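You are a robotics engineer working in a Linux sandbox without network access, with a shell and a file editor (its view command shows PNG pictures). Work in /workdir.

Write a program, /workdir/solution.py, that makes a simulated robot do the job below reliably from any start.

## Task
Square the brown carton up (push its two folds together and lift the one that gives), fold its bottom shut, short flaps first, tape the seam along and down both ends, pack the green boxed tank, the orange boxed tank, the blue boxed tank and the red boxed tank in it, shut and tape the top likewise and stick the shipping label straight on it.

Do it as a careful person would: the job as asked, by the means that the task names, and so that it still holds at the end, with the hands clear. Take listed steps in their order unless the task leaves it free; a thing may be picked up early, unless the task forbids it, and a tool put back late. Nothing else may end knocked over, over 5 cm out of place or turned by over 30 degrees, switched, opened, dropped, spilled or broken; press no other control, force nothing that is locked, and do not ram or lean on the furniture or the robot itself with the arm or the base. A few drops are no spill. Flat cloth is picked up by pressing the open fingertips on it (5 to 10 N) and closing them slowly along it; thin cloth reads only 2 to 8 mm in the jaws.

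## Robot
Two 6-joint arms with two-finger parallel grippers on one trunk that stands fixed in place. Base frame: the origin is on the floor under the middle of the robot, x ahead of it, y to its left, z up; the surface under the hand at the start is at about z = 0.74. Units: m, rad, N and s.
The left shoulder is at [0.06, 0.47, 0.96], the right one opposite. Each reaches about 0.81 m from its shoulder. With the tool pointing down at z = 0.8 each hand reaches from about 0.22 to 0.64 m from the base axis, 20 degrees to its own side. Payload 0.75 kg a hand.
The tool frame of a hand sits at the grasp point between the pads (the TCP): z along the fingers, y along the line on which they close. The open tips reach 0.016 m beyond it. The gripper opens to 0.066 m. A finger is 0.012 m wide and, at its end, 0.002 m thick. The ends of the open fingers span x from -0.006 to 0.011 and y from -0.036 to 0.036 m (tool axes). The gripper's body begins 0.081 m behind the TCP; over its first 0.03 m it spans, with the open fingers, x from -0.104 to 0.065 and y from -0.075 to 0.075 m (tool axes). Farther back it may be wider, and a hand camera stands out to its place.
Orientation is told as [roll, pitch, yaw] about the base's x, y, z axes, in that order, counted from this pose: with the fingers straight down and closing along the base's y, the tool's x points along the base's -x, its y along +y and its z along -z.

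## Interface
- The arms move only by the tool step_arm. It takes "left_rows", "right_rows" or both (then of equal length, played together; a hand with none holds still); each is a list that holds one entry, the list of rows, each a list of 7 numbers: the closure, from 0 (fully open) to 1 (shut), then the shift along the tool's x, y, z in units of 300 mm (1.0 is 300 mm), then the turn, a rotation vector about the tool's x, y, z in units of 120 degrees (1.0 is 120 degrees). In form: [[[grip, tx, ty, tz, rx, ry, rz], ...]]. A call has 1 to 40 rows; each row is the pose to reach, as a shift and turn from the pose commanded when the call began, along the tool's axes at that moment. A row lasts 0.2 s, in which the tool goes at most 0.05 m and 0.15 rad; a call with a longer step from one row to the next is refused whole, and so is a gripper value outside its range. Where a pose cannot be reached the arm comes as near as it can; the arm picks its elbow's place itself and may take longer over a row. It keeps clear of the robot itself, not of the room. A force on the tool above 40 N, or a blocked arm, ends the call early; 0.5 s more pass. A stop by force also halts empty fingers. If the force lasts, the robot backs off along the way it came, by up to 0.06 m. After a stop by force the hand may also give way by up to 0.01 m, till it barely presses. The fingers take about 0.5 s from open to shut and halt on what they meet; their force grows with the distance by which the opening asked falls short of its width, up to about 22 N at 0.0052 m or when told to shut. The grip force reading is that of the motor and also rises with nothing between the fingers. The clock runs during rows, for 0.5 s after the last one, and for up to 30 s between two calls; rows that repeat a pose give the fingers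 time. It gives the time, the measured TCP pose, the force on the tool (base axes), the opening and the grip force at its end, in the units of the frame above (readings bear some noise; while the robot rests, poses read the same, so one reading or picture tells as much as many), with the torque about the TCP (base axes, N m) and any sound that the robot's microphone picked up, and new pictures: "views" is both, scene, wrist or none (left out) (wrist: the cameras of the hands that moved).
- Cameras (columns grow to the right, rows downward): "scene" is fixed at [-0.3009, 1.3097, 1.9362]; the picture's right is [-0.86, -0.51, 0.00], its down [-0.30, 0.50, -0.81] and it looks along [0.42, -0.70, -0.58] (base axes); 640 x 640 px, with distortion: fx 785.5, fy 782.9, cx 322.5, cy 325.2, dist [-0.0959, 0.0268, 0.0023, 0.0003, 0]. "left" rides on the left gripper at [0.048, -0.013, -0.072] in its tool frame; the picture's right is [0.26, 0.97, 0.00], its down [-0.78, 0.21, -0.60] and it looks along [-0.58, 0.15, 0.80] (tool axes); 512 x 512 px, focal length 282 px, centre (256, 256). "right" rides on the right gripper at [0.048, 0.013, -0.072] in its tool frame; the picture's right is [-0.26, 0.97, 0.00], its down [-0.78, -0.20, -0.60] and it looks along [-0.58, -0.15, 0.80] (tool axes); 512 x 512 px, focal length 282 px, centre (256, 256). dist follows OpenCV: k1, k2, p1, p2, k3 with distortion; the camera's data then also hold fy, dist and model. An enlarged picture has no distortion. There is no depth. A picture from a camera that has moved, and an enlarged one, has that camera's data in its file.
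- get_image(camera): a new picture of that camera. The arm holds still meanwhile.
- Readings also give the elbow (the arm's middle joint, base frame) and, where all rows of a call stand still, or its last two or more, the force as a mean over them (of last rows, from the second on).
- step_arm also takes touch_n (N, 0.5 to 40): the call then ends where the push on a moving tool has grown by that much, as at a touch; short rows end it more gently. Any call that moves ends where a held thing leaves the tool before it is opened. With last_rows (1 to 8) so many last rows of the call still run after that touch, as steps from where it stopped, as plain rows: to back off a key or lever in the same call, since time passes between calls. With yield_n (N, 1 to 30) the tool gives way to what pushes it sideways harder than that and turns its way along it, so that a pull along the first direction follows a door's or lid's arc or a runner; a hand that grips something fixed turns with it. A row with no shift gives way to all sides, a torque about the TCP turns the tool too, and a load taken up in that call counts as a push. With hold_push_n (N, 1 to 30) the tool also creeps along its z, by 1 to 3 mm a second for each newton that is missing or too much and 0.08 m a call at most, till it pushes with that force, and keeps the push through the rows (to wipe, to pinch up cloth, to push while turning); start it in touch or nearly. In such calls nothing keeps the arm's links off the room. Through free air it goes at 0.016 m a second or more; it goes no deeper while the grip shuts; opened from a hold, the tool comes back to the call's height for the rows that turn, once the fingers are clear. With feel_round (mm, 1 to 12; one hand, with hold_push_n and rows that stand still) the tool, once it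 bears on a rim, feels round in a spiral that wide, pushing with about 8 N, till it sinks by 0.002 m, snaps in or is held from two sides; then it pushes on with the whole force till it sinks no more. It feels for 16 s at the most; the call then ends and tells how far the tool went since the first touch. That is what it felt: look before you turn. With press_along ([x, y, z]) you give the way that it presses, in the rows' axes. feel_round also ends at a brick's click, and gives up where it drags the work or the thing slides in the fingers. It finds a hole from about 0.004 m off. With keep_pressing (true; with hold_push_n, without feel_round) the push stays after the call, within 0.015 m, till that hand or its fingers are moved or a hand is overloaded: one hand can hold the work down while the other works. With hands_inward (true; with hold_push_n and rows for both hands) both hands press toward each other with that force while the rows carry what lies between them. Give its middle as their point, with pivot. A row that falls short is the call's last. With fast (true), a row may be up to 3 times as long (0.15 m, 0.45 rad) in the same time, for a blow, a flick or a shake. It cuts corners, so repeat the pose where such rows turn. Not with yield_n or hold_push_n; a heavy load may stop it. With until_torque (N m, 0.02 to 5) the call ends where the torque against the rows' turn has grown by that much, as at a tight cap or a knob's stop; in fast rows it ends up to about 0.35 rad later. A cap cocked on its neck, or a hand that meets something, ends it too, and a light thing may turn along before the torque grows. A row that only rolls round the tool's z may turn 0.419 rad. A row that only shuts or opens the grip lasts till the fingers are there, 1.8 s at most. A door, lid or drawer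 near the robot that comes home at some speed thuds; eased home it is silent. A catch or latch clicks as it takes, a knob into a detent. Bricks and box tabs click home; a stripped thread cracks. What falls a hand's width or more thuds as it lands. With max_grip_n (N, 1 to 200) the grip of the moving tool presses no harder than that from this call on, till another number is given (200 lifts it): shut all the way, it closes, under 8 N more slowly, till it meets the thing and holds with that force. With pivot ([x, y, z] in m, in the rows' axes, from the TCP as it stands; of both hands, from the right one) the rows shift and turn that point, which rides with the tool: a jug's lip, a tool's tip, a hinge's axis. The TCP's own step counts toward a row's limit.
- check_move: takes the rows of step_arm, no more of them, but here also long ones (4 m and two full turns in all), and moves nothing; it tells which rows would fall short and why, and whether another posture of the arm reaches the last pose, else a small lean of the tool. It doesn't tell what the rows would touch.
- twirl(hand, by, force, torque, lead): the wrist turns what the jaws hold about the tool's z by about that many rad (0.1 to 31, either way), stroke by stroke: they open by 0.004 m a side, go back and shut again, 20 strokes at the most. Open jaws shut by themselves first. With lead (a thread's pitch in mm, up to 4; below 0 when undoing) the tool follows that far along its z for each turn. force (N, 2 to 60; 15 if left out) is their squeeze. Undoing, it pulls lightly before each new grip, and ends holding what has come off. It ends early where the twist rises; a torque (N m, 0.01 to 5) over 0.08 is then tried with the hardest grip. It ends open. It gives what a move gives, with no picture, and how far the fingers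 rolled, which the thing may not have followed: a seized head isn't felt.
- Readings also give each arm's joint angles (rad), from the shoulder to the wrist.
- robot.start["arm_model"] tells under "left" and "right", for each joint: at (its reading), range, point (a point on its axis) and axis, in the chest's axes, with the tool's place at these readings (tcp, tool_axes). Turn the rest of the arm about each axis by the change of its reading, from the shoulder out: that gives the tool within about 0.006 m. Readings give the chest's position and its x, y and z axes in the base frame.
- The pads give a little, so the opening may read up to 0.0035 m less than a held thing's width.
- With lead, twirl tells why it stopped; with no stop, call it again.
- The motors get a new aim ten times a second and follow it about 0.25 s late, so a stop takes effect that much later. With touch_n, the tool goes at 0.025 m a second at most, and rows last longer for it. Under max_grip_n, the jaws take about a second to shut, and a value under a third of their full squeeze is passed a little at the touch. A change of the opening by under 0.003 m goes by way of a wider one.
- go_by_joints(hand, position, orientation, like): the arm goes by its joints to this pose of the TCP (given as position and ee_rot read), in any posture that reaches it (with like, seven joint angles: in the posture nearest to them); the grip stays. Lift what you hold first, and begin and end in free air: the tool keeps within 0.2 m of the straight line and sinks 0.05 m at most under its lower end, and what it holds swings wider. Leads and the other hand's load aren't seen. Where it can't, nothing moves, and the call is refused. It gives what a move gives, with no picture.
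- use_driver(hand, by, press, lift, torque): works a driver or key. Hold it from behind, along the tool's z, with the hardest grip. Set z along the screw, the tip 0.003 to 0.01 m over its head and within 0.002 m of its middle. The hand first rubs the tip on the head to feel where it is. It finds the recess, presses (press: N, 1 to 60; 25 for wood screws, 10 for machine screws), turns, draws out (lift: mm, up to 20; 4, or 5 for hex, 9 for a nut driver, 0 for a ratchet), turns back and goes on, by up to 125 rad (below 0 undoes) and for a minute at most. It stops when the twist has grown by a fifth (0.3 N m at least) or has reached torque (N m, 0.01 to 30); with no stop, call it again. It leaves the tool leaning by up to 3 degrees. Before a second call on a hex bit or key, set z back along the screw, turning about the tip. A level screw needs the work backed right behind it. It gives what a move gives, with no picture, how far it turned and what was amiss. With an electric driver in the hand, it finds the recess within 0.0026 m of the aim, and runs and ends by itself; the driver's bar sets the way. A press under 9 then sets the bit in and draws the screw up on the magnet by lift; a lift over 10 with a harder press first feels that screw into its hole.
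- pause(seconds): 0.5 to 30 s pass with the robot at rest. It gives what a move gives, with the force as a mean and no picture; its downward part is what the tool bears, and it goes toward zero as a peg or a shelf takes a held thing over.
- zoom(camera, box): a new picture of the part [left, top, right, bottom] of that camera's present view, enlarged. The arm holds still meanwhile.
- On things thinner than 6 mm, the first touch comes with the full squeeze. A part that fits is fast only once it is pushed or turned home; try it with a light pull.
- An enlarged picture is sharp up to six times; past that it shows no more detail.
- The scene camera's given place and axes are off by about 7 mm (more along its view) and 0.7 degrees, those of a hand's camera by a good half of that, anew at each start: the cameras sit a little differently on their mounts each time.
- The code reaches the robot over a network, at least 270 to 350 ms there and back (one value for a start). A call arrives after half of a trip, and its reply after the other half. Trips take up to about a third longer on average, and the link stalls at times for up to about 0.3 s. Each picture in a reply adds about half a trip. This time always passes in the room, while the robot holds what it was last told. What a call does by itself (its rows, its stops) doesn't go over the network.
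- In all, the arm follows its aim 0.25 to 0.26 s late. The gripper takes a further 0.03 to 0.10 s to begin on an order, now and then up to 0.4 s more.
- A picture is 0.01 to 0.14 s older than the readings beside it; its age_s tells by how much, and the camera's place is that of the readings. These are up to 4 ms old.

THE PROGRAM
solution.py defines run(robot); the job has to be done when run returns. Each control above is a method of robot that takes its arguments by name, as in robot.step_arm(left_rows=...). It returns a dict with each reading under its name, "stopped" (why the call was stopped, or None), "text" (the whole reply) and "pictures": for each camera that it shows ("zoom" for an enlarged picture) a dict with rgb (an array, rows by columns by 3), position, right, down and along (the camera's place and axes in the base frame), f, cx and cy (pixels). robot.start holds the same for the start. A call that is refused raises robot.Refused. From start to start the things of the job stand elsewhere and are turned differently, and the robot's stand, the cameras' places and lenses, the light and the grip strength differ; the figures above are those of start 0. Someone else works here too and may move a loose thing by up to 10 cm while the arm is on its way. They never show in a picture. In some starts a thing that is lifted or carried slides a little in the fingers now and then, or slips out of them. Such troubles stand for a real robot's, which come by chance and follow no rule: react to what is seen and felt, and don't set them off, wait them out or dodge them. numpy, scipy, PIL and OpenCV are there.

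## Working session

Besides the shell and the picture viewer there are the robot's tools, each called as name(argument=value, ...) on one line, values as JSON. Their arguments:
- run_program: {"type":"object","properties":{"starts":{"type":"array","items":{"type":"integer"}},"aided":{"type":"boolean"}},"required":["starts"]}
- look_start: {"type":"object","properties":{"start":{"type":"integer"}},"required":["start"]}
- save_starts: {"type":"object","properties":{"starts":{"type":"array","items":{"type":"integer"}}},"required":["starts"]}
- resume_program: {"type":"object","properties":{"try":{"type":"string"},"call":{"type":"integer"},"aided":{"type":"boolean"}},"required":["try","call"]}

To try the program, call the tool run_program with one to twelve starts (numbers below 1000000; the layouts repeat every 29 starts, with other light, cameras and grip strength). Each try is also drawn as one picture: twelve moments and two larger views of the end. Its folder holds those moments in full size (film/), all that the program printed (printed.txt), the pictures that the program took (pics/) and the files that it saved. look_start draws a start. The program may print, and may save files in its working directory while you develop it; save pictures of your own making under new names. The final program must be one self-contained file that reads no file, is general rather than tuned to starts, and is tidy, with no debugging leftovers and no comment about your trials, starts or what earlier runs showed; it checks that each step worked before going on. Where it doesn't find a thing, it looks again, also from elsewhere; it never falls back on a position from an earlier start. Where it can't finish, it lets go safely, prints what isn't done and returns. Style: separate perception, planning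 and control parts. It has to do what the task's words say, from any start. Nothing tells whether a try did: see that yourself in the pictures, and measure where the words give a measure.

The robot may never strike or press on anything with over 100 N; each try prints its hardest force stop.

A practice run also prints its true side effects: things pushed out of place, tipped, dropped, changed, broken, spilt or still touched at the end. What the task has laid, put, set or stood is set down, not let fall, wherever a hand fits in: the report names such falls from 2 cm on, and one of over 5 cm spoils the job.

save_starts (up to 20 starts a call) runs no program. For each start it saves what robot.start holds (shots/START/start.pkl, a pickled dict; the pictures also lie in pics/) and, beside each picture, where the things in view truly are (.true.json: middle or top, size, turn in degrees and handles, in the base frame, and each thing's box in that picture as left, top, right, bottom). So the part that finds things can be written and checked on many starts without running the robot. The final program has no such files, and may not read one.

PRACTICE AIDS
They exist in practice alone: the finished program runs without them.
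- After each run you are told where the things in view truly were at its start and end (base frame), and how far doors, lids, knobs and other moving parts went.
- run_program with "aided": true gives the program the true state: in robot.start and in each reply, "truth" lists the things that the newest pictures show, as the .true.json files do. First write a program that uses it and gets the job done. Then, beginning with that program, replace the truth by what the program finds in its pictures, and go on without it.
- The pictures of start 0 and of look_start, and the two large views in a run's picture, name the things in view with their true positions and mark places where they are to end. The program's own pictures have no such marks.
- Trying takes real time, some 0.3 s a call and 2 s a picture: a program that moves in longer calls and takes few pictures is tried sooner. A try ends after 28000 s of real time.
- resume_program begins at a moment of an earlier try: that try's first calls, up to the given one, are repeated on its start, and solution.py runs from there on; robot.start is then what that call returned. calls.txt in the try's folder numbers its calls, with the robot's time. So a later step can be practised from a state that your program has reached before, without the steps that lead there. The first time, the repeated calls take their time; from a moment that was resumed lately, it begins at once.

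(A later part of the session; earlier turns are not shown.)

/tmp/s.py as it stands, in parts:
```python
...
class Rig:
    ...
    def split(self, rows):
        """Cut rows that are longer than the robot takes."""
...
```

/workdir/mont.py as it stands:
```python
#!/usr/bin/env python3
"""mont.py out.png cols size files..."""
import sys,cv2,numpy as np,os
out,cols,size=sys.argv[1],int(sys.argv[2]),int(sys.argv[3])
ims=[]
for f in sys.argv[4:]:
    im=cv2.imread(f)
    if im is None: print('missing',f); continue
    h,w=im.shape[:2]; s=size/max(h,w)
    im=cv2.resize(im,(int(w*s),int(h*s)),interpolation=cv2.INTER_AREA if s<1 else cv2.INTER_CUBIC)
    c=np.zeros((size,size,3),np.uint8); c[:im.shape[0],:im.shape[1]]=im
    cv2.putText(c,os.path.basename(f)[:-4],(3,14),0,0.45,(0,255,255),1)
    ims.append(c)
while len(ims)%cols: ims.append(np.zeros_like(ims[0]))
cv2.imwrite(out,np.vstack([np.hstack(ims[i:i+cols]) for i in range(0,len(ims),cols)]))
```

```bash
cd /workdir; ls runs/077_start117/pics/*.png | xargs -n1 basename | tail -32 | tr '\n' ' '; echo; sed -n '190,235p' runs/077_start117/calls.txt | cut -c1-150 | tr '\n' ';'; echo; ls runs/077_start124/pics/*.png | xargs -n1 basename | tail -30 | tr '\n' ' '; echo; sed -n '440,500p' runs/077_start124/calls.txt | cut -c1-150| tr '\n' ';'; echo; sed -n 13,164p src/7_job.py; sed -n 361,412p src/7_job.py
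```

```text
151_left.png 152_right.png 178_left.png 179_right.png 182_right.png 185_right.png 191_left.png 194_left.png 242_left.png 243_right.png 246_right.png 248_right.png 250_right.png 252_right.png 255_right.png 257_right.png 263_left.png 264_right.png 267_right.png 269_right.png 272_right.png 274_right.png 276_right.png 278_right.png 284_left.png 285_right.png 289_right.png 291_right.png 293_right.png 295_right.png 297_right.png 299_right.png 
190 429.2 s step_arm;191 434.1 s step_arm;192 438.1 s step_arm;193 439.6 s step_arm;194 444.3 s step_arm;195 451.9 s step_arm;196 454.2 s step_arm;197 456.4 s step_arm;198 457.9 s step_arm;199 461.0 s step_arm;200 462.1 s go_by_joints;201 464.7 s step_arm;202 465.0 s get_image;203 465.4 s get_image;204 466.9 s step_arm;205 469.8 s step_arm;206 470.1 s get_image;207 472.5 s step_arm;208 472.8 s get_image;209 476.6 s step_arm;210 476.9 s get_image;211 479.7 s step_arm;212 480.0 s get_image;213 482.8 s step_arm;214 483.1 s get_image;215 487.1 s step_arm;216 487.4 s get_image;217 490.8 s step_arm;218 492.6 s step_arm;219 494.4 s step_arm;220 495.8 s step_arm;221 498.4 s step_arm;222 498.7 s get_image;223 499.2 s get_image;224 500.6 s step_arm;225 503.5 s step_arm;226 503.8 s get_image;227 506.1 s step_arm;228 506.4 s get_image;229 510.2 s step_arm;230 510.6 s get_image;231 514.2 s step_arm;232 514.6 s get_image;233 517.7 s step_arm;234 518.0 s get_image;235 522.4 s step_arm;
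343_right.png 351_left.png 357_right.png 366_right.png 374_left.png 383_right.png 395_left.png 396_right.png 410_left.png 411_right.png 423_left.png 424_right.png 447_left.png 448_right.png 451_right.png 453_right.png 462_left.png 465_left.png 510_left.png 511_right.png 514_right.png 516_right.png 524_left.png 525_right.png 528_right.png 531_right.png 539_left.png 540_right.png 543_right.png 545_right.png 
440 987.0 s step_arm;441 988.3 s step_arm;442 989.7 s step_arm;443 994.2 s step_arm;444 998.3 s step_arm;445 999.8 s step_arm;446 1004.4 s step_arm;447 1010.1 s step_arm;448 1011.2 s step_arm;449 1013.3 s step_arm;450 1015.6 s step_arm;451 1017.1 s step_arm;452 1018.2 s go_by_joints;453 1021.6 s step_arm;454 1024.6 s step_arm;455 1024.9 s get_image;456 1025.5 s get_image;457 1027.7 s step_arm;458 1030.7 s step_arm;459 1031.1 s get_image;460 1038.5 s step_arm;461 1038.9 s get_image;462 1041.5 s step_arm;463 1043.8 s step_arm;464 1046.1 s step_arm;465 1047.3 s step_arm;466 1049.0 s step_arm;467 1050.1 s go_by_joints;468 1055.6 s step_arm;469 1056.0 s get_image;470 1056.5 s get_image;471 1058.3 s step_arm;472 1061.3 s step_arm;473 1061.7 s get_image;474 1068.9 s step_arm;475 1069.2 s get_image;476 1071.8 s step_arm;477 1074.1 s step_arm;478 1076.5 s step_arm;479 1077.9 s step_arm;480 1079.6 s step_arm;481 1080.8 s go_by_joints;482 1086.3 s step_arm;483 1086.7 s get_image;484 1087.3 s get_image;485 1089.5 s step_arm;486 1092.6 s step_arm;487 1093.0 s get_image;488 1100.0 s step_arm;489 1100.4 s get_image;490 1103.0 s step_arm;491 1105.3 s step_arm;492 1107.7 s step_arm;493 1109.0 s step_arm;494 1111.3 s step_arm;495 1113.5 s step_arm;496 1116.4 s step_arm;497 1117.7 s go_by_joints;498 1121.8 s step_arm;
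class Bench:
    """The robot with what it knows of the things on the table, and its ways of looking for them."""

    def __init__(self, robot):
        self.rig = Rig(robot)
        self.edge = 0.24                    # where the table begins
        self.flaps = np.zeros(8)            # the angles (degrees) at which the carton's flaps are expected
        self.places = {}
        self.gun_home = self.gun_dip = None  # where the tape gun belongs, and how it is gripped
        self.obstacles = {"unknown": [block((0.2, -0.6, TABLE), (0.8, 0.55, TABLE + 0.06))]}

    @property
    def work_spot(self):
        return work_spot(self.edge, self.places["gun"])

    def note(self, name, frame, extents=None):
        self.places[name] = frame
        self.obstacles[name] = [block(*extent, frame) for extent in extents or EXTENTS[name]]

    def note_carton(self, frame, parts):
        corners = np.vstack([part for _, part in parts])
        self.note("carton", frame, [(corners.min(axis=0), corners.max(axis=0))])

    def note_standing_carton(self, frame, form=None):
        form = np.r_[0, self.flaps * DEG] if form is None else form
        self.note_carton(frame, carton_parts(np.r_[form[0], np.maximum(form[1:], 0)]))
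        self.obstacles["flaps"] = [block_of(apply(frame, corners))
                                   for (_, corners), angle in zip(carton_parts(form)[1::3], self.flaps) if angle <= 0]

    def blocks(self, *without):
        return furniture(self.edge) + [one for name, own in self.obstacles.items() if name not in without for one in own]

    def travel(self, tools, **options):
        for hand, tool in tools.items():
            self.rig.travel(hand, tool, self.blocks(), **options)

    def park(self, *hands):
        self.travel({hand: PARKED[hand] for hand in hands})

    def look(self, hands, target, dip, distance, aside=0, azimuth=None, spin=0):
        """Pictures of a target; each hand looks from its own side, or so many degrees aside of that."""
        there = []
        for hand in hands:
            away = np.subtract(target, SHOULDER[hand])
            wish = (np.arctan2(away[1], away[0]) / DEG + aside if azimuth is None else azimuth, dip, distance, spin)
            tool = vantage(hand, np.array(target), np.array(wish), self.blocks(), self.rig.beside(hand))
            if tool is not None:
                self.travel({hand: tool}, rest=1)
                there.append(hand)
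        return [self.rig.picture(hand) for hand in there]

    def find(self, name, model, hands, dip, distance, middle=np.zeros(3), **options):
        """Look for a thing round its last known place, or where a part of it showed, from one side after another."""
        near = hint = self.places[name]
        earlier = []
        for aside, lower, further in ((0, 0, 0), (30, 6, 0.03), (-30, 6, 0.06), (0, 0, 0.14), (-15, 12, 0.02), (55, -8, 0.04)):
            new = self.look(hands, apply(hint, middle), dip - lower, distance + further, aside)
            for pictures in [new] + [earlier + new] * bool(earlier):
                seen = locate(model, near, pictures, radius=0.22 if earlier else 0.13, **options)
                if seen.good:
                    return seen
            earlier, hint = new, seen.frame if seen.support > 0.3 else near
        raise Trouble(f"the {name} {'tank ' * (name in TANK_PAINTS)}isn't to be seen")

    def find_lying_carton(self, angle):
        seen = self.find("carton", lying_parts, HANDS, 45, 0.4, np.array([0, -0.08, 0.02]), form=[angle * DEG], unsure=[0.2])
        self.note_carton(seen.frame, lying_parts(seen.form))
        return seen.frame, seen.form[0] / DEG

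    def find_carton(self, hands=HANDS):
        unsure = np.r_[0.1, np.repeat([0.15, 0.03], 4) * (self.flaps < 90)]
        seen = self.find("carton", carton_parts, hands, 38, 0.42, form=np.r_[0, self.flaps * DEG], unsure=unsure)
        self.note_standing_carton(seen.frame, seen.form)
        return seen

    def check_carton(self, hand="left"):
        """The carton's frame as it was seen before, unless one hand now sees it elsewhere."""
        before = self.places["carton"]
        if is_near(self.find_carton([hand]).frame, before, 0.008, 3):
            self.places["carton"] = before
        return self.places["carton"]

    def seam_is_taped(self):
        carton = self.places["carton"]
        pictures = (self.look(["left"], apply(carton, (0, 0.08, 0.04)), 40, 0.28, azimuth=-55)
                    + self.look(["right"], apply(carton, (0, -0.1, 0.03)), 35, 0.26, azimuth=100, spin=90))
        carton = locate(carton_parts, carton, pictures, form=np.r_[0, self.flaps * DEG], unsure=np.r_[0.1, np.zeros(8)], radius=0.03).frame
        return untaped_spots(top_of(carton), pictures) == 0

    def survey(self):
        """Calibrate the arms on the flat carton and find all things."""
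        rig, middle, pictures = self.rig, np.array([0.44, -0.06, TABLE]), []
        self.park("right")
        for hand, side in SIDE.items():
            own = [picture for azimuth, dip, distance, spin in SURVEY_VIEWS
                   for picture in self.look([hand], middle, dip, distance, azimuth=-side * azimuth, spin=-side * spin)]
            rig[hand].gain = colour_gain([picture.raw for picture in own])
            pictures += own
            self.park(hand)
        calibrate(rig.arms, pictures, {}, [40])
        flat = next(search(flat_parts(()), pose(middle + 0.06 * EY), 0.18, 0.5, pictures))
        flat = calibrate(rig.arms, pictures, {"carton": (flat_parts(()), flat)}, [40, 18])[0]["carton"]
        things = {"carton": (flat_parts(()), flat)}
        areas = {"left": pose((0.46, flat[1, 3] + 0.29, TABLE + TANK[2] / 2)), "right": pose((0.53, flat[1, 3] - 0.4, TABLE + GUN_HEIGHT))}
        wide = {hand: [picture for aside in (-25, 25) for picture in self.look([hand], area[:3, 3], 55, 0.38, aside)]
                for hand, area in areas.items()}
        wanted = [(paint, tank_parts(paint), "left", areas["left"], {"swing": 1.47}) for paint in TANK_PAINTS]
        wanted += [("gun", gun_parts, "right", areas["right"], {}),
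                   ("label", label_parts, "right", pose((0.6, -0.48, TABLE + LABEL_HEIGHT)), {"context": feeder_parts})]
        for name, model, hand, near, options in wanted:
            self.places[name], seen = near, locate(model, near, wide[hand], radius=0.2, **options)
            seen = seen if seen.good else self.find(name, model, [hand], 55, 0.36, **options)
            things[name] = model(())[::2], seen.frame
        frames, agreeing = calibrate(rig.arms, pictures + wide["left"] + wide["right"], things, [10, 6])
        if min(agreeing.values()) < 7:
            raise Trouble("the arms can't be calibrated on what the cameras show")
        self.edge, self.obstacles = table_edge(pictures), {}
        self.note_carton(frames.pop("carton"), flat_parts(()))
        for name, frame in frames.items():
            self.note(name, frame)


def let_go(bench):
    """Back both hands off and put down what they hold; what has slipped out is expected below the hand."""
    rig = bench.rig
    for arm in rig.arms.values():
        if arm.has_lost_load:
            bench.note(arm.held, level(arm.tool @ inverse(arm.grip), bench.places[arm.held][2, 3]))
            arm.carry(None)
    for hand, arm in rig.arms.items():
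        for offset in (0.05 * EZ - 0.02 * arm.goal[:3, 2], 0.04 * unit(SHOULDER[hand] + 0.5 * EZ - arm.tip)):
            with suppress(Trouble):
                rig.shift({hand: offset}, speed=0.05, push=NO_PUSH)
                break
    if rig["right"].held == "gun":
        put_gun_back(bench)
    if rig["left"].held:
        set_tank_down(bench, bench.places[rig["left"].held])
    rig["right"].carry(None)
    rig.set_jaws(left=FULL_OPENING, right=FULL_OPENING)


@contextmanager
def recovering(bench):
    """If there is trouble, free the hands for another try."""
    try:
        yield
    except Trouble as trouble:
        print(f"Setback: {trouble}.")
        let_go(bench)


def take_gun(bench):
    """Grip the tape gun by its handle and raise it."""
    rig, expected = bench.rig, bench.places["gun"]
    rig.set_jaws(right=0.055)
    for _ in range(4):
        lying = bench.find("gun", gun_parts, ["right"], 62, 0.24, swing=1.2).frame
        bench.note("gun", lying)
        bench.gun_dip, way = plan_gun_grasp(lying, bench.blocks("gun")[1:])
        bench.travel({"right": way[0]}, rest=1)
        seen = locate(gun_parts, lying, [rig.picture("right")])
        if not seen.good or apart(seen.frame, lying)[0] < 0.012:
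            break
        bench.note("gun", seen.frame)
    if bench.gun_home is None:
        bench.gun_home = blend(expected, lying, 0.5)
    rig.move({"right": way[1]}, speed=0.06)
    rig.settle("right")
    rig.set_jaws(right=0)
    if abs(rig["right"].width - 0.022) > 0.004:
        rig.set_jaws(right=0.055)
        raise Trouble("the jaws have missed the tape gun's handle")
    rig["right"].carry("gun", gun_grip(bench.gun_dip))
    del bench.obstacles["gun"]
    rig.move({"right": way[2:]}, speed=0.1, spin=0.5)


def put_gun_back(bench):
    rig, way = bench.rig, plan_gun_grasp(bench.gun_home, bench.blocks()[1:], [bench.gun_dip])[1][::-1]
    bench.park("left")
    bench.travel({"right": way[0]})
    rig.move({"right": way[:-1]}, speed=0.08, spin=0.5)
    rig["right"].carry(None)
    rig.move({"right": way[-2]})
    rig.set_jaws(right=0.045)
    rig.move({"right": way[-1]})
    bench.note("gun", bench.gun_home)
    rig.set_jaws(right=FULL_OPENING)


def seen_grip(bench, top, grip):
    """The gun sags in the jaws as it is raised: show it to the left camera, and return the grip as it is."""
    rig = bench.rig
    bench.travel({"right": gun_on(top, -0.17, 0.07, 110) @ grip})
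    neck = rig["right"].tool @ inverse(grip) @ pose(GUN_NECK)
    for aside in (0, 15, -15):
        pictures = bench.look(["left"], apply(top, (0, -0.17, 0.08)), 25, 0.26, azimuth=yaw_of(top) / DEG - 90 + aside)
        seen = fit(held_gun_parts, neck, np.zeros(0), [0.006, 0.0005, 0.002, 0.01, 0.03, 0.004], pictures, (20, 14, 9, 5, 3, 2))
        if seen.support > 0.45 and seen.count > 30:
            return pose(GUN_NECK) @ inverse(seen.frame) @ rig["right"].tool
    raise Trouble("the tape gun isn't to be seen in the hand")
```

View /workdir/runs/077_start117/film.png

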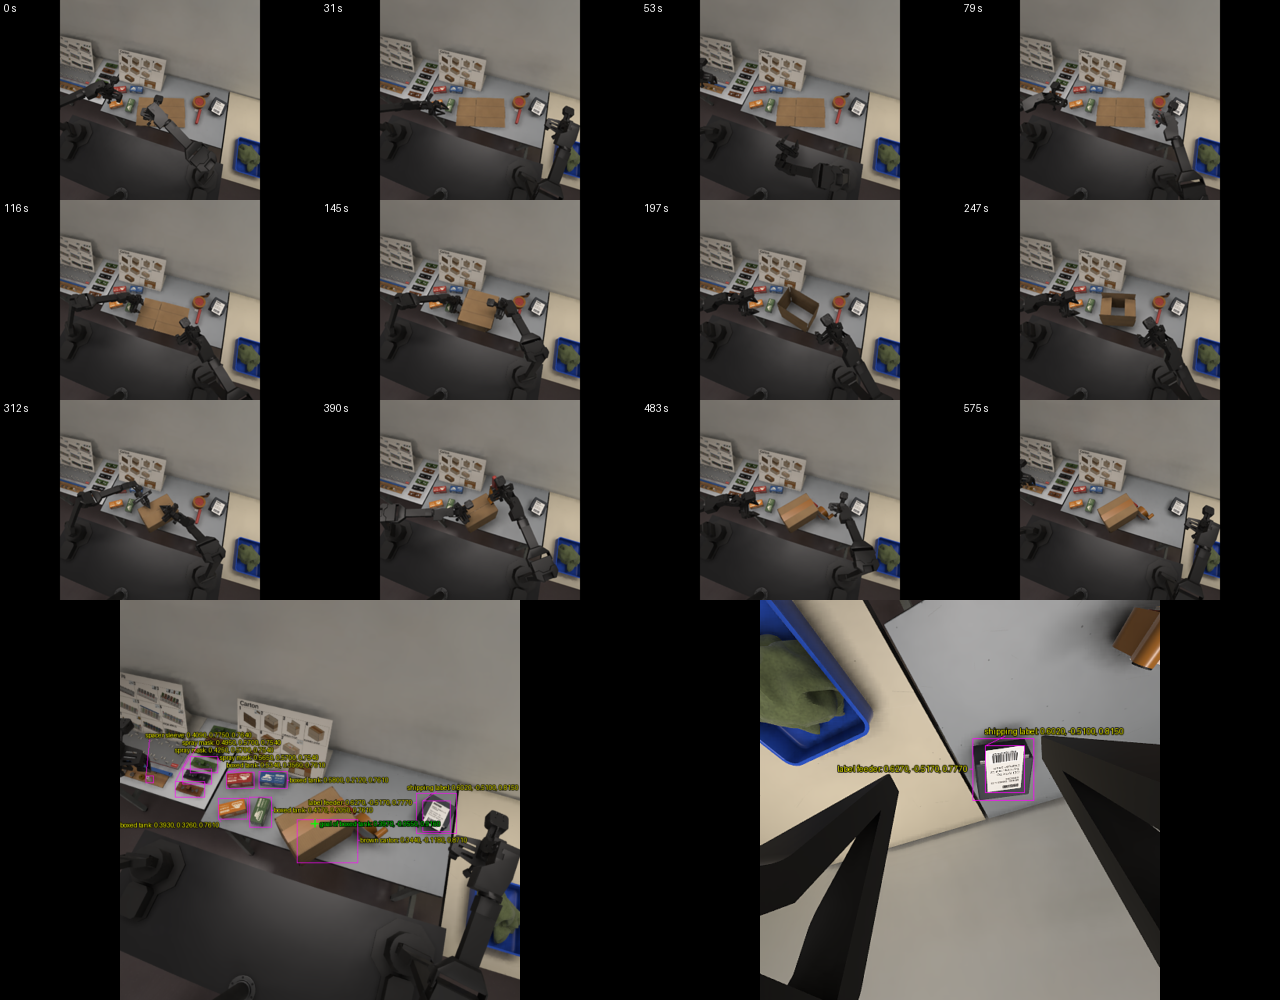

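```bash
cd /workdir && A=runs/077_start117/pics; B=runs/077_start124/pics; ./mont.py /tmp/m.png 4 400 $A/194_left.png $A/243_right.png $A/246_right.png $A/252_right.png $B/465_left.png $B/511_right.png $B/514_right.png $B/516_right.png; sed -n '158,201p' runs/077_start117/calls.txt | tr '\n' ';'; echo; echo;  sed -n '408,452p' runs/077_start124/calls.txt | tr '\n' ';'; ls runs/077_start117
```

```text
158 365.4 s step_arm;159 365.7 s get_image;160 367.4 s step_arm;161 373.4 s step_arm;162 375.2 s step_arm;163 377.2 s step_arm;164 379.1 s step_arm;165 380.3 s step_arm;166 381.7 s step_arm;167 383.1 s step_arm;168 384.3 s step_arm;169 390.4 s step_arm;170 392.0 s step_arm;171 393.0 s step_arm;172 394.7 s step_arm;173 396.7 s step_arm;174 398.3 s step_arm;175 400.0 s step_arm;176 402.1 s step_arm;177 405.0 s step_arm;178 406.9 s step_arm;179 408.2 s step_arm;180 409.2 s step_arm;181 411.0 s step_arm;182 413.0 s step_arm;183 415.1 s step_arm;184 417.3 s step_arm;185 420.2 s step_arm;186 424.0 s step_arm;187 425.3 s step_arm;188 426.6 s step_arm;189 428.0 s step_arm;190 429.2 s step_arm;191 434.1 s step_arm;192 438.1 s step_arm;193 439.6 s step_arm;194 444.3 s step_arm;195 451.9 s step_arm;196 454.2 s step_arm;197 456.4 s step_arm;198 457.9 s step_arm;199 461.0 s step_arm;200 462.1 s go_by_joints;201 464.7 s step_arm;

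408 919.1 s step_arm;409 919.5 s get_image;410 922.0 s step_arm;411 924.6 s step_arm;412 925.0 s get_image;413 926.8 s step_arm;414 932.3 s step_arm;415 934.2 s step_arm;416 936.1 s step_arm;417 938.0 s step_arm;418 939.3 s step_arm;419 940.4 s step_arm;420 941.9 s step_arm;421 943.2 s step_arm;422 949.3 s step_arm;423 950.8 s step_arm;424 952.5 s step_arm;425 954.5 s step_arm;426 957.0 s step_arm;427 958.7 s step_arm;428 960.8 s step_arm;429 963.9 s step_arm;430 965.7 s step_arm;431 966.8 s step_arm;432 968.8 s step_arm;433 970.7 s step_arm;434 973.4 s step_arm;435 975.5 s step_arm;436 977.5 s step_arm;437 980.5 s step_arm;438 984.4 s step_arm;439 985.7 s step_arm;440 987.0 s step_arm;441 988.3 s step_arm;442 989.7 s step_arm;443 994.2 s step_arm;444 998.3 s step_arm;445 999.8 s step_arm;446 1004.4 s step_arm;447 1010.1 s step_arm;448 1011.2 s step_arm;449 1013.3 s step_arm;450 1015.6 s step_arm;451 1017.1 s step_arm;452 1018.2 s go_by_joints;calls.txt
film
film.png
pics
printed.txt
solution.py
```

View /tmp/m.png

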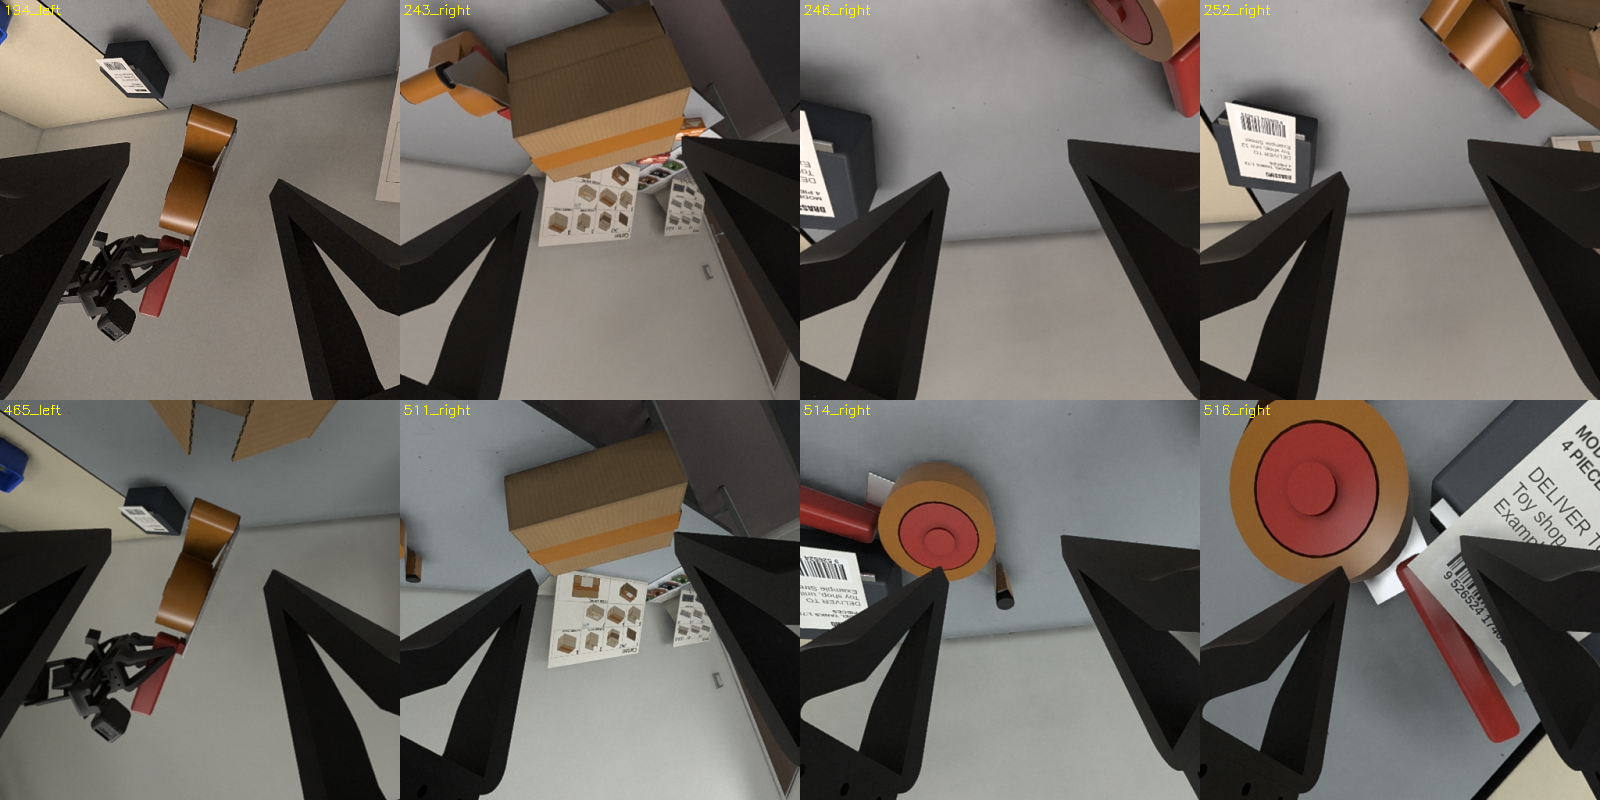

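```bash
cd /workdir && grep -n "GUN\|ROLLER" src/2_things.py; awk '/^def gun_parts/,/^def label_parts/' src/2_things.py; awk '/^def gun_grip/,/^def tank_grip/' src/5_plans.py; cat src/6_control.py
```

```text
15:GUN_HEIGHT = 0.029                                    # of its middle, as it lies
17:ROLLER, ROLLER_RADIUS = np.array([0.141, -0.05, 0]), 0.012
18:GUN_NECK = np.array([-0.04, -0.0185, -0.016])         # where the fingertips hold the handle
21:GUN_SPHERES = np.array([[0.031, 0.009, 0, 0.06], [0.137, -0.043, 0, 0.032], [0.095, -0.025, 0, 0.035],
27:    "gun": (GUN_SPHERES, 0.33, np.array([0.02, -0.01, 0]), ROLLER), **dict.fromkeys(TANK_PAINTS, (TANK_SPHERES, 0.05, 0 * EZ, 0 * EZ))}
83:    band = np.vstack([drum(ROLLER, ROLLER_RADIUS, (-0.024, 0.024)), drum(ROLL - ROLL_RADIUS * EY, 0, (-0.024, 0.024))[:2]])
84:    return [(paint, corners - GUN_NECK) for paint, corners in gun_parts(form)[:2] + [("tape", band)]]
def gun_parts(form):
    """The tape gun: x from the handle to the roller, z along the roller."""
    handle = np.vstack([box((-0.1535, -0.0295 + cut, -0.011 - cut), (-0.031, -0.0075 - cut, 0.011 + cut)) for cut in (0, 0.004)])
    return [("plastic", handle), ("tape", drum(ROLL, ROLL_RADIUS, (-0.024, 0.024))), ("plastic", drum(ROLL, 0.0365, (0.025,)))]


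def held_gun_parts(form):
    """The gun about its neck, with the tape that runs down to the roller."""
    band = np.vstack([drum(ROLLER, ROLLER_RADIUS, (-0.024, 0.024)), drum(ROLL - ROLL_RADIUS * EY, 0, (-0.024, 0.024))[:2]])
    return [(paint, corners - GUN_NECK) for paint, corners in gun_parts(form)[:2] + [("tape", band)]]


def label_parts(form):
def gun_grip(dip):
    return tip_at(GUN_NECK, pointing(0, dip, 180))


def gun_rotation(azimuth, handle):
    """The upright gun, set to run along an azimuth with its handle so far above that direction."""
    ahead = heading(azimuth * DEG)
    return axes(np.cross(EZ, ahead), x=-(cos(handle) * ahead + sin(handle) * EZ))


def gun_on(top, y, z, handle):
    """The gun with its roller in the plane of the seam."""
    rotation = gun_rotation(90, handle)
    return top @ pose((0, y, z) - rotation @ ROLLER, rotation)


def gun_raising(lying, swivel, aside):
    """Poses of the gun as it is swivelled, tipped and rolled upright, its nose on the table, so that it doesn't sag in the jaws."""
    hull = np.vstack([drum(ROLLER, ROLLER_RADIUS, (-0.029, 0.027)), drum(ROLL, ROLL_RADIUS, (-0.026, 0.025)),
                      box((-0.041, -0.034, -0.029), (0, 0.021, -0.027))])
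    swivelled = shifted(lying @ about(ROLLER, swivel * DEG * EZ), aside * EY)
    tipped, upright = swivelled @ about(GUN_NECK, 14 * DEG * EY), pose(rotation=gun_rotation(180, 80))
    poses = [swivelled]
    for share in np.linspace(0, 1, 11):
        rotation = blend(tipped, upright, share)[:3, :3]
        frame = pose(apply(swivelled, GUN_NECK) - rotation @ GUN_NECK + share * np.array([0.6 - lying[0, 3], 0.06, 0]) / 2, rotation)
        frame[2, 3] += TABLE + 0.001 - apply(frame, hull)[:, 2].min() + 0.2 * max(0, share - 0.65)
        poses.append(frame)
    return poses


def plan_gun_grasp(lying, blocks, dips=(59, 56, 52)):
    """The grip's dip and the hand's way down to the handle and up with the gun, such that the wrist can follow."""
    def plan(dip, cant, skew, swivel, aside):
        grip, guns, hand = gun_grip(dip), gun_raising(lying, skew + swivel, aside), hand_spheres("right", 0.022)
        tool = lying @ about(GUN_NECK * (1, 1, 0), np.array([cant, 0, skew]) * DEG) @ grip
        way = [shifted(tool, 0.055 * EZ), tool] + [gun @ grip for gun in guns]
        spheres = np.vstack([GUN_SPHERES, np.c_[apply(grip, hand[:, :3]), hand[:, 3]]])
        gaps = gaps_to(np.array([apply(gun, spheres[:, :3]) for gun in guns]), spheres[:, 3], blocks).min(axis=0)
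        return (min(comfort("right", way), 0.1) - 4 * np.maximum(0.012 - gaps, 0).sum()
                - np.abs([dip - 59, cant, skew, swivel, aside - 0.012]) @ (0.008, 0.004, 0.003, 0.0005, 0.3)), dip, way
    return best_of(plan, dips, (0, -4, 4), (0, -6, -12, -18), (0, -12), (0.012, 0, -0.012, -0.024))


def tank_grip(lean=30, cant=0):


# ======================================================================
# Control: the arms
# ======================================================================

STIFFNESS = np.array([62, 240, 210, 78, 37, 12.0])               # N m / rad
SAG_STIFFNESS = np.array([43, 380, 330, 60, 150, 30])            # the same, against the arm's own weight
FRICTION_PLAY = np.array([0.003, 0.011, 0.009, 0.001, 0.0, 0.003])  # rad by which friction holds a joint back
TORQUE_NOISE = np.array([0.25, 2.5, 1.8, 0.1, 0.06, 0.04])       # N m that friction may hide
LINK_MASSES = ((1, 0.79, (0.02, 0, 0.2)), (2, 0.73, (0, 0, 0.186)), (5, 0.72, (-0.008, 0, 0.1)))
PAD_GIVE = 0.0005                                                # m / N by which a held tool gives in the jaws
JAW_GIVE = 0.0009                                                # m by which a held tool may lever the jaws open
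FRICTION_LAG = 0.01                                              # m by which friction holds a tool back at most
STRAY = np.array([0.008, 0.012, 0.025])                          # m by which a stroke is corrected at most
ROW_TIME, ROW_SHIFT, ROW_TURN, ROW_JOINT, CALL_ROWS = 0.2, 0.0495, 0.148, 0.3, 40


class Trouble(Exception):
    """A step can't be done."""


def joint_torques(frames, point, force, last=5):
    """Joint torques caused by a force at a point of link `last`."""
    torques = np.zeros(6)
    for j in range(last + 1):
        torques[j] = np.cross(point - frames[j][:3, 3], force) @ (frames[j][:3, :3] @ JOINT_AXIS[j])
    return torques


class Arm:
    """One arm: what it reads, where it truly is, and what to command to get it somewhere."""

    def __init__(self, hand, reply):
        self.hand = hand
        self.zero = np.zeros(6)             # true minus read joint angles
        self.mount = CAMERA_MOUNT[hand]
        self.gain = np.ones(3)              # undoes the colour cast of its camera
        self.play = FRICTION_PLAY.copy()
        self.side = np.zeros(6)             # the way each joint moved last
        self.trim = np.zeros(6)             # learnt correction of the command
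        self.push = np.zeros(3)             # force that the tool is to exert
        self.opening = FULL_OPENING
        self.carry(None)
        self.read(reply)
        self.aim = self.q.copy()
        self.command = forward(hand, self.reading)
        self.unsure = True                  # the commanded pose is only an estimate

    def read(self, reply):
        self.reading = joints_from_reading(self.hand, reply[self.hand + "_joint angles"])
        self.width = reply[self.hand + "_width"]

    def recalibrate(self, zero, mount):
        self.aim, self.zero, self.mount = self.aim + zero - self.zero, zero, mount

    def carry(self, name, grip=np.eye(4)):
        """Note what the hand holds; `grip` is the tool's pose in that thing's frame."""
        spheres, mass, centre, point = LOADS[name]
        self.held, self.grip = name, grip
        self.load, self.point = (mass, apply(inverse(grip), centre)), apply(inverse(grip), point)
        self.cargo = np.c_[apply(inverse(grip), spheres[:, :3]), spheres[:, 3]]

    @property
    def q(self):
        return self.reading + self.zero

    @property
    def tool(self):
        return forward(self.hand, self.q)

    @property
    def goal(self):
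        return forward(self.hand, self.aim)

    @property
    def tip(self):
        return apply(self.tool, TIP)

    @property
    def has_lost_load(self):
        return self.load[0] > 0 and self.width < 0.012

    def spheres(self, qs, laden=True):
        return arm_spheres(self.hand, qs, np.vstack([hand_spheres(self.hand, self.width), *[self.cargo] * laden]))

    def lead(self, q, push):
        """By how much the commanded angles have to lead for the joints to bear the weights and a push."""
        frames = link_frames(self.hand, q)
        own = sum(joint_torques(frames, apply(frames[link], centre), -9.81 * mass * EZ, link)
                  for link, mass, centre in LINK_MASSES)
        outer = joint_torques(frames, apply(frames[-1], self.load[1]), 9.81 * self.load[0] * EZ)
        outer += joint_torques(frames, apply(frames[-1], self.point), push)
        return outer / STIFFNESS - own / SAG_STIFFNESS

    def command_for(self, q, side, push):
        return forward(self.hand, q - self.zero + self.lead(q, push) + side * self.play + self.trim)

    def pressing(self, directions):
        """The force (N) that the joints' give shows along the z axis of `directions`, and the give there (m / N).

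        Little force is expected along the x axis.
        """
        frames = link_frames(self.hand, self.q)
        given = nearest_posture(self.hand, self.command, self.reading)[0] - self.reading - self.lead(self.q, 0 * EZ)
        levers = np.array([joint_torques(frames, apply(frames[-1], self.point), way) for way in directions.T])
        weighed = levers / TORQUE_NOISE ** 2
        if abs(self.reading[4]) < 0.12:     # the two rolls of a nearly straight wrist can't be told apart
            weighed[:, [3, 5]] = 0
        force = np.linalg.solve(weighed @ levers.T + np.diag([1, 0.01, 0.01]), weighed @ (given * STIFFNESS))
        return force[2], levers[2] ** 2 @ (1 / STIFFNESS)

    def rows_for(self, tools, push):
        """(joint aim, friction side, command) for each wanted tool pose."""
        q, side, rows = self.aim, self.side, []
        for tool in tools:
            after, spare = nearest_posture(self.hand, tool, q)
            if spare < -0.004 or joint_room(after) < 0:
                raise Trouble(f"the {self.hand} hand can't reach where it has to go")
            side = np.clip(side + (after - q) / 0.002, -1, 1)
            q = after
            rows.append((q, side, self.command_for(q, side, push)))
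        return rows

    def encode(self, commands):
        """The robot's rows for a list of commanded poses."""
        closure = float(1 - self.opening / FULL_OPENING)
        return [[closure, *(offset_of(inverse(self.command) @ command) / np.repeat([0.3, 120 * DEG], 3)).tolist()] for command in commands]

    def arrive(self, aim, side, command):
        """Note a reached row; with the wrist nearly straight the robot may have chosen its other posture."""
        self.aim, self.side, self.command = nearest_posture(self.hand, forward(self.hand, aim), self.q)[0], side, command

    def cut_short(self, why):
        """Take over the commanded pose that the robot has set after a call that ended early."""
        self.command = self.command_for(self.q, np.zeros(6), self.push / 2) if "left the tool" in why else forward(self.hand, self.reading)
        self.aim, self.unsure = self.q, True


class Rig:
    """Both arms and the cameras."""

    def __init__(self, robot):
        self.robot = robot
        self.arms = {hand: Arm(hand, robot.start) for hand in HANDS}

    def __getitem__(self, hand):
        return self.arms[hand]

    def take(self, reply):
        for arm in self.arms.values():
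            arm.read(reply)
        return reply

    def wait(self, seconds):
        self.take(self.robot.pause(seconds=seconds))

    def beside(self, hand, laden=True):
        """The spheres that cover the other arm."""
        other = self[OTHER[hand]]
        centres, radii = other.spheres([other.q], laden)
        return centres[0], radii

    def picture(self, hand):
        return Picture(self.robot.get_image(camera=hand)["pictures"][hand], self[hand], self.beside(hand, laden=False))

    def set_jaws(self, **openings):
        if any(self[hand].opening != width for hand, width in openings.items()):
            self.move({}, opening=openings)

    def jump(self, hand, tool, like=None):
        """Go by the joints; afterwards the commanded pose is known exactly."""
        arm = self[hand]
        q = postures(hand, tool)[0][0] if like is None else nearest_posture(hand, tool, like)[0]
        arm.trim, arm.push = np.zeros(6), np.zeros(3)
        side = np.clip(arm.side + (q - arm.aim) / 0.002, -1, 1)
        command = arm.command_for(q, side, arm.push)
        self.take(self.robot.go_by_joints(hand=hand, position=command[:3, 3].tolist(),
                                          orientation=rotation_to_reading(command[:3, :3]),
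                                          like=joints_to_reading(hand, q)))
        arm.aim, arm.side, arm.command, arm.unsure = q, side, command, False

    def sync(self, *hands):
        """In free air, make sure of the commanded poses."""
        for arm in map(self.arms.get, hands):
            if arm.unsure:
                self.jump(arm.hand, arm.goal, like=arm.aim)

    def travel(self, hand, tool, blocks, **options):
        """Take a hand to a pose round the blocks and the other arm; where it is cramped, it first backs out."""
        self.sync(hand)
        arm, beside = self[hand], self.beside(hand)
        (end, _), spare = postures(hand, tool)
        for back in (0, 0.05, 0.11):
            corners = plan_travel(backed_off(hand, arm.aim, back), backed_off(hand, end, back),
                                  lambda qs: gaps_to(*arm.spheres(qs), blocks, beside))
            if corners is not None and spare > -0.004:
                break
        else:
            raise Trouble(f"there is no free way for the {hand} hand")
        arm.trim, options = np.zeros(6), {"speed": 0.24, "spin": 0.72, "push": {hand: 0 * EZ}, **options}
        self.move({hand: joint_path(hand, [arm.aim, *corners, end])}, **options)

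    def move(self, paths, speed=0.2, spin=0.65, opening=None, push=None, rest=0, **options):
        """Lead the hands through their lists of tool poses, in step."""
        paths = {hand: [path] if isinstance(path, np.ndarray) else list(path) for hand, path in paths.items()}
        for hand, width in (opening or {}).items():
            self[hand].opening = width
            paths.setdefault(hand, [self[hand].goal] * max(map(len, paths.values()), default=1))
        tools = sample_paths({hand: [self[hand].goal] + path for hand, path in paths.items()}, speed, spin)
        rows = {}
        for hand, path in tools.items():
            arm = self[hand]
            wanted = np.asarray((push or {}).get(hand, arm.push), float)
            rows[hand] = arm.rows_for(path, wanted)
            rows[hand] += rows[hand][-1:] * rest
            arm.push = wanted
        self.play(rows, options)

    def split(self, rows):
        """Cut rows that are longer than the robot takes."""
        out = {hand: [] for hand in rows}
        last = {hand: (self[hand].aim, None, self[hand].command) for hand in rows}
        for step in zip(*rows.values()):
            step = dict(zip(rows, step))
            gaps = np.array([(*apart(last[hand][2], row[2]), np.abs(row[0] - last[hand][0]).max()) for hand, row in step.items()])
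            parts = int((gaps / [ROW_SHIFT, ROW_TURN, ROW_JOINT]).max()) + 1
            for hand, (q, side, command) in step.items():
                before, _, commanded = last[hand]
                out[hand] += [(before + share * (q - before), side, blend(commanded, command, share))
                              for share in np.linspace(0, 1, parts + 1)[1:]]
            last = step
        return out

    def play(self, rows, options):
        """Send rows, call by call; they go on after a stop for a slip if the hands still have their loads."""
        while any(rows.values()):
            rows = self.split(rows)
            part = {hand: all_rows[:CALL_ROWS] for hand, all_rows in rows.items()}
            arguments = {hand + "_rows": [self[hand].encode([row[2] for row in some])] for hand, some in part.items()}
            reply = self.take(self.robot.step_arm(**arguments, **options))
            stopped, done = reply["stopped"], CALL_ROWS
            for hand, some in part.items():
                if stopped or "out of reach" in reply["text"]:
                    self[hand].cut_short(stopped or "")
                else:
                    self[hand].arrive(*some[-1])
            if "out of reach" in reply["text"]:
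                raise Trouble("a hand can't reach where it has to go")
            if any(arm.has_lost_load for arm in self.arms.values()):
                raise Trouble("a hand has lost what it held")
            if stopped and "left the tool" in stopped:
                done = int(re.search(r"row (\d+)|$", stopped).group(1) or CALL_ROWS)
            elif stopped:
                raise Trouble(stopped)
            rows = {hand: all_rows[done:] or all_rows[-1:] * bool(stopped) for hand, all_rows in rows.items()}

    def push(self, forces, rest=2):
        self.move({hand: self[hand].goal for hand in forces}, push=forces, rest=rest)

    def shift(self, offsets, **options):
        self.move({hand: shifted(self[hand].goal, offset) for hand, offset in offsets.items()}, **options)

    def squeeze(self, force, rows, rise=0.0):
        """Let the robot itself press both hands toward each other, while the left one's aim rises."""
        arguments = {}
        for hand, arm in self.arms.items():
            commands = [shifted(arm.command, (hand == "left") * share * rise * EZ) for share in np.linspace(0, 1, rows)]
            arguments[hand + "_rows"] = [arm.encode(commands)]
            arm.command, arm.unsure = commands[-1], True
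        stopped = self.take(self.robot.step_arm(**arguments, hold_push_n=force, hands_inward=True))["stopped"]
        if stopped:
            for arm in self.arms.values():
                arm.cut_short(stopped)
            raise Trouble(stopped)

    def stroke(self, hand, tools, directions, force, run_out=()):
        """Lead the working point over a surface, pressing along the z axis of `directions`, and on over its edge.

        A stretch at whose end it pressed too little or had strayed is gone over again.
        A tool that levers the jaws open presses as hard as it can.
        """
        arm, offset, width = self[hand], np.zeros(3), self[hand].width

        def go(path):
            self.move({hand: [shifted(tool, directions @ offset) for tool in path]}, speed=0.04, push={hand: force * directions[:, 2]})

        for stretch in zip(tools[:1] + tools, tools):
            for attempt in range(5):
                go(stretch if attempt else stretch[1:])
                felt, give = arm.pressing(directions)
                miss = (apply(stretch[1], arm.point) - apply(arm.tool, arm.point)) @ directions
                felt, levered = max(felt, force + (miss[2] - FRICTION_LAG) / give), (arm.width - width) / JAW_GIVE
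                deeper = min((force - felt) * (give + PAD_GIVE), 0.008 * max(1 - levered, 0) if levered > 0.6 else np.inf)
                offset = np.clip(offset + 0.6 * np.r_[miss[:2], deeper], -STRAY, STRAY)
                bears, strayed = felt > 0.4 * force + 1.6 or levered > 0.6, np.abs(miss[:2]).max() > 0.008
                if bears and (attempt > 1 or not strayed):
                    break
        if run_out:
            go(run_out)

    def settle(self, *hands, within=0.0015, tries=3):
        """In free air, bring the hands onto their goals by the readings."""
        for _ in range(tries):
            off = [hand for hand in hands if apart(self[hand].tool, self[hand].goal)[0] > within]
            if not off:
                return
            for arm in map(self.arms.get, off):
                short = arm.aim - arm.q
                arm.trim = arm.trim + 0.55 * short
                arm.side = np.where(np.abs(short) > 0.003, np.sign(short), arm.side)
            self.move({hand: self[hand].goal for hand in off})


def sample_paths(paths, speed, spin):
    """One pose a row for each hand, at an even pace along paths with equally many corners."""
    times = [0.0]
    for k in range(1, len(next(iter(paths.values())))):
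        gaps = np.array([apart(path[k - 1], path[k]) for path in paths.values()])
        times.append(times[-1] + (gaps / [speed, spin]).max() + 1e-6)
    count = int(np.ceil(times[-1] / ROW_TIME))
    places = np.interp(np.linspace(0, times[-1], count + 1)[1:], times, np.arange(len(times)))
    legs = np.minimum(places.astype(int), len(times) - 2)
    return {hand: [blend(path[k], path[k + 1], place - k) for k, place in zip(legs, places)]
            for hand, path in paths.items()}
```

```bash
cd /workdir; grep -l "lost what it held" runs/0[5-7]*/printed.txt | tr '\n' ' '; echo; cat v.py | head -60; for r in 076_start28 076_start116 077_start122 077_start125; do python3 - $r <<'E'
import sys
L=[l.split() for l in open(f'runs/{sys.argv[1]}/calls.txt')]
t=[float(l[1]) for l in L]; d=[0]+[round(b-a,1) for a,b in zip(t,t[1:])]
for i in range(5,len(d)-6):
    if 4.3<d[i]<5.2 and 3.8<d[i+1]<4.3 and 1.3<d[i+2]<1.7: print(sys.argv[1],i+1,d[i:i+9])
E
done
```

```text
runs/060_start18/printed.txt runs/063_start46/printed.txt runs/063_start62/printed.txt runs/064_start87/printed.txt runs/068_start89/printed.txt runs/068_start94/printed.txt runs/068_start99/printed.txt runs/069_start101/printed.txt runs/069_start104/printed.txt runs/074_start21/printed.txt runs/074_start22/printed.txt runs/076_start121/printed.txt runs/076_start126/printed.txt runs/077_start117/printed.txt runs/077_start124/printed.txt 
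#!/usr/bin/env python3
"""v.py log RUN | calls RUN [regex] [cols] | seen RUN [regex] | fits RUN regex [size] | pics RUN regex [size] | shots RUN [regex] [size]; regex also 'a-b' for call numbers"""
import sys,os; sys.path.insert(0,'/workdir/exp')
from recs import *
os.chdir('/workdir')
def load(d,name):
    out=[]
    if os.path.exists(f'{d}/{name}.pkl'):
        f=open(f'{d}/{name}.pkl','rb')
        while f.peek(1): out.append(pickle.load(f))
    return out
def mm(v): return ','.join(str(int(round(x*1000))) for x in np.ravel(v))
def dg(v): return ','.join(str(int(round(x/DEG))) for x in np.ravel(v))
def pic(m):
    a=FakeArm(m['h']); a.reading,a.width=m['reading'],m['width']; vars(a).update(m['cal']); p=Picture(dict(m,rgb=cv2.imdecode(m['png'],1)),a,m['beside']); p.meta=m; return p
def named(T,n): return next((t for t in T or [] if t['name']==n),None)
def carton(T):
    c=named(T,'brown carton'); W=[t for t in T or [] if t['name'].endswith('wall')]
    if not c or not W: return None
    th=180-W[0]['now'] if 'back' in W[0]['name'] else W[0]['now']; ax=np.array(W[0].get('axis',EZ),float); L,R,B=[named(T,f'brown carton {w} wall') for w in('left','right','back')]
    mid=(np.array(L['centre'])+R['centre'])/2 if L and R else (np.array(B['centre'])+c['centre'])/2 if B else np.array(c['centre'])
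    az=np.arctan2(*np.subtract(L['centre'],R['centre'])[1::-1])/DEG if L and R else c['yaw']
    return mid,170+wrap(az-170,180),th,np.arccos(min(1,abs(unit(ax)[2])))/DEG
def flaps(T,e): return ','.join(f"{t['now']:.0f}" if (t:=named(T,f'brown carton {w} {e} flap')) else '_' for w in('left','right','front','back'))
def tool(r,h): return forward(h,joints_from_reading(h,r[h+'_joint angles'])+r['zero'][h])
def true_roller(r):
    T=r['truth']; t=named(T,'red tape gun'); c=carton(T); G=tool(r,'right')@inverse(r['grip']); W=[named(T,'brown carton'+w) for w in('',' back wall')]
    if not(t and c and all(W)): return None
    mid=(np.array(W[0]['centre'])+W[1]['centre'])/2; az=yaw_of(r['carton'])/DEG+90; az+=wrap(W[0]['yaw']-az,180); N=spot((*mid[:2],az),mid[2]+OUTSIDE[2])
    a,b=G[:3,:3]@unit([.0935,.018,0]),unit(np.subtract(t['centre'],t['handles'][0])); w=np.cross(a,b)
    return apply(inverse(N),t['centre']+turn(w)@G[:3,:3]@ROLLER),w@G[:3,:3]/DEG
def pick(rx,x):
    if re.fullmatch(r'[\d,-]+',rx): return any(int(p.split('-')[0])<=x['n']<=int(p.split('-')[-1]) for p in rx.split(','))
    return re.match(rx,x['who'])
if __name__=='__main__':
  cmd,run,*A=sys.argv[1:]; rx=A[0] if A else ''; ims=[]
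  for d in sorted(glob.glob(f"runs/{run.replace(':','_start')}"+'*'*(':' not in run))):
    tag=d.split('start')[-1]; label=lambda im,t:cv2.putText(np.ascontiguousarray(im),f'{tag}:{t}',(4,im.shape[0]//18),0,im.shape[0]/520,(255,255,0),2)
    if cmd=='log': print(tag,*[l.strip().replace('STEP ','S').replace(' call ','@') for l in open(d+'/log.txt')],sep=' | ')
    if cmd=='calls':
        cols=A[1] if len(A)>1 else 'ct'; R=load(d,'rec')
        for r,nx in zip(R,R[1:]): r['truth']=nx.get('truth') if nx['call']=='zoom' else r.get('truth')
        R=[r for r in R if 'left_width' in r and pick(rx,r)]; print('#',tag)
        for r,nx in zip(R,R[1:]+[{}]):
            if nx.get('who')==r['who'] and 'a' not in cols and not r['stopped'] and not r.get('heard'): continue
            T=r.get('truth'); c=carton(T); o=[r['n'],r['who'].split(':')[-1]]; C=r['carton'] if r['carton'] is not None else np.eye(4)
            if 'c' in cols and c: o+=[f'C{mm(c[0])} az{c[1]:.0f} th{c[2]:.1f} t{c[3]:.0f}']
            if 'k' in cols and c: N=inverse(spot((*c[0][:2],c[1]),c[0][2])); o+=[f"K{mm(p)}/{wrap(t['yaw']-c[1]-90,180):.0f}" for t in T if t['name']=='boxed tank' and np.linalg.norm((p:=apply(N,t['centre']))[:2])<.15]
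            if 'b' in cols: o+=[flaps(T,'bottom')]
            if 'u' in cols: o+=[flaps(T,'top')]
            for h in HANDS:
                if 't' in cols or h[0] in cols: o+=[h[0].upper()+mm(apply(inverse(C)@tool(r,h),TIP))]+[f"w{r[h+'_width']*1000:.1f}"]*('w' in cols)+['F'+mm(np.array(r[h+'_ft_force'])@C[:3,:3]/1000)]*('f' in cols)
            if 'g' in cols and r.get('grip') is not None: o+=['G'+mm(apply(inverse(C)@tool(r,'right')@inverse(r['grip']),ROLLER)-OUTSIDE*EZ),f"w{r['right_width']*1000:.1f}"]+(['T'+mm(t[0]),f'd{t[1][2]:.0f}'] if (t:=true_roller(r)) else [])
            print(*o,(r['stopped'] or '')[:50],r.get('heard') or '')
    if cmd in('seen','fits'):
        M={m['n']:m for m in load(d,'meta')}
        for s in load(d,'seen'):
            s['n']=s['ns'][-1] if s['ns'] else 0
            if not(pick(rx,s) or re.match(rx,s['name'])) or not s['ns']: continue
            T=[t for n in s['ns'] for t in M[n]['truth'] or []]; F=s['frame']; c=carton(T); t=None
076_start28 196 [5.1, 4.1, 1.4, 4.5, 6.0, 5.6, 1.1, 1.2, 1.3]
076_start28 442 [4.4, 4.1, 1.4, 4.6, 6.3, 5.6, 1.1, 1.2, 1.3]
076_start116 201 [5.0, 4.0, 1.5, 4.4, 5.2, 5.9, 1.0, 1.2, 1.6]
076_start116 452 [4.5, 4.0, 1.4, 4.5, 4.8, 5.8, 1.1, 1.2, 1.6]
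077_start122 194 [5.1, 4.1, 1.5, 4.5, 4.9, 6.0, 1.1, 1.2, 1.4]
077_start122 453 [4.4, 4.1, 1.4, 4.6, 5.1, 6.1, 1.0, 1.2, 1.5]
077_start125 448 [4.5, 4.2, 1.4, 4.7, 5.0, 6.1, 1.0, 1.2, 1.7]
```

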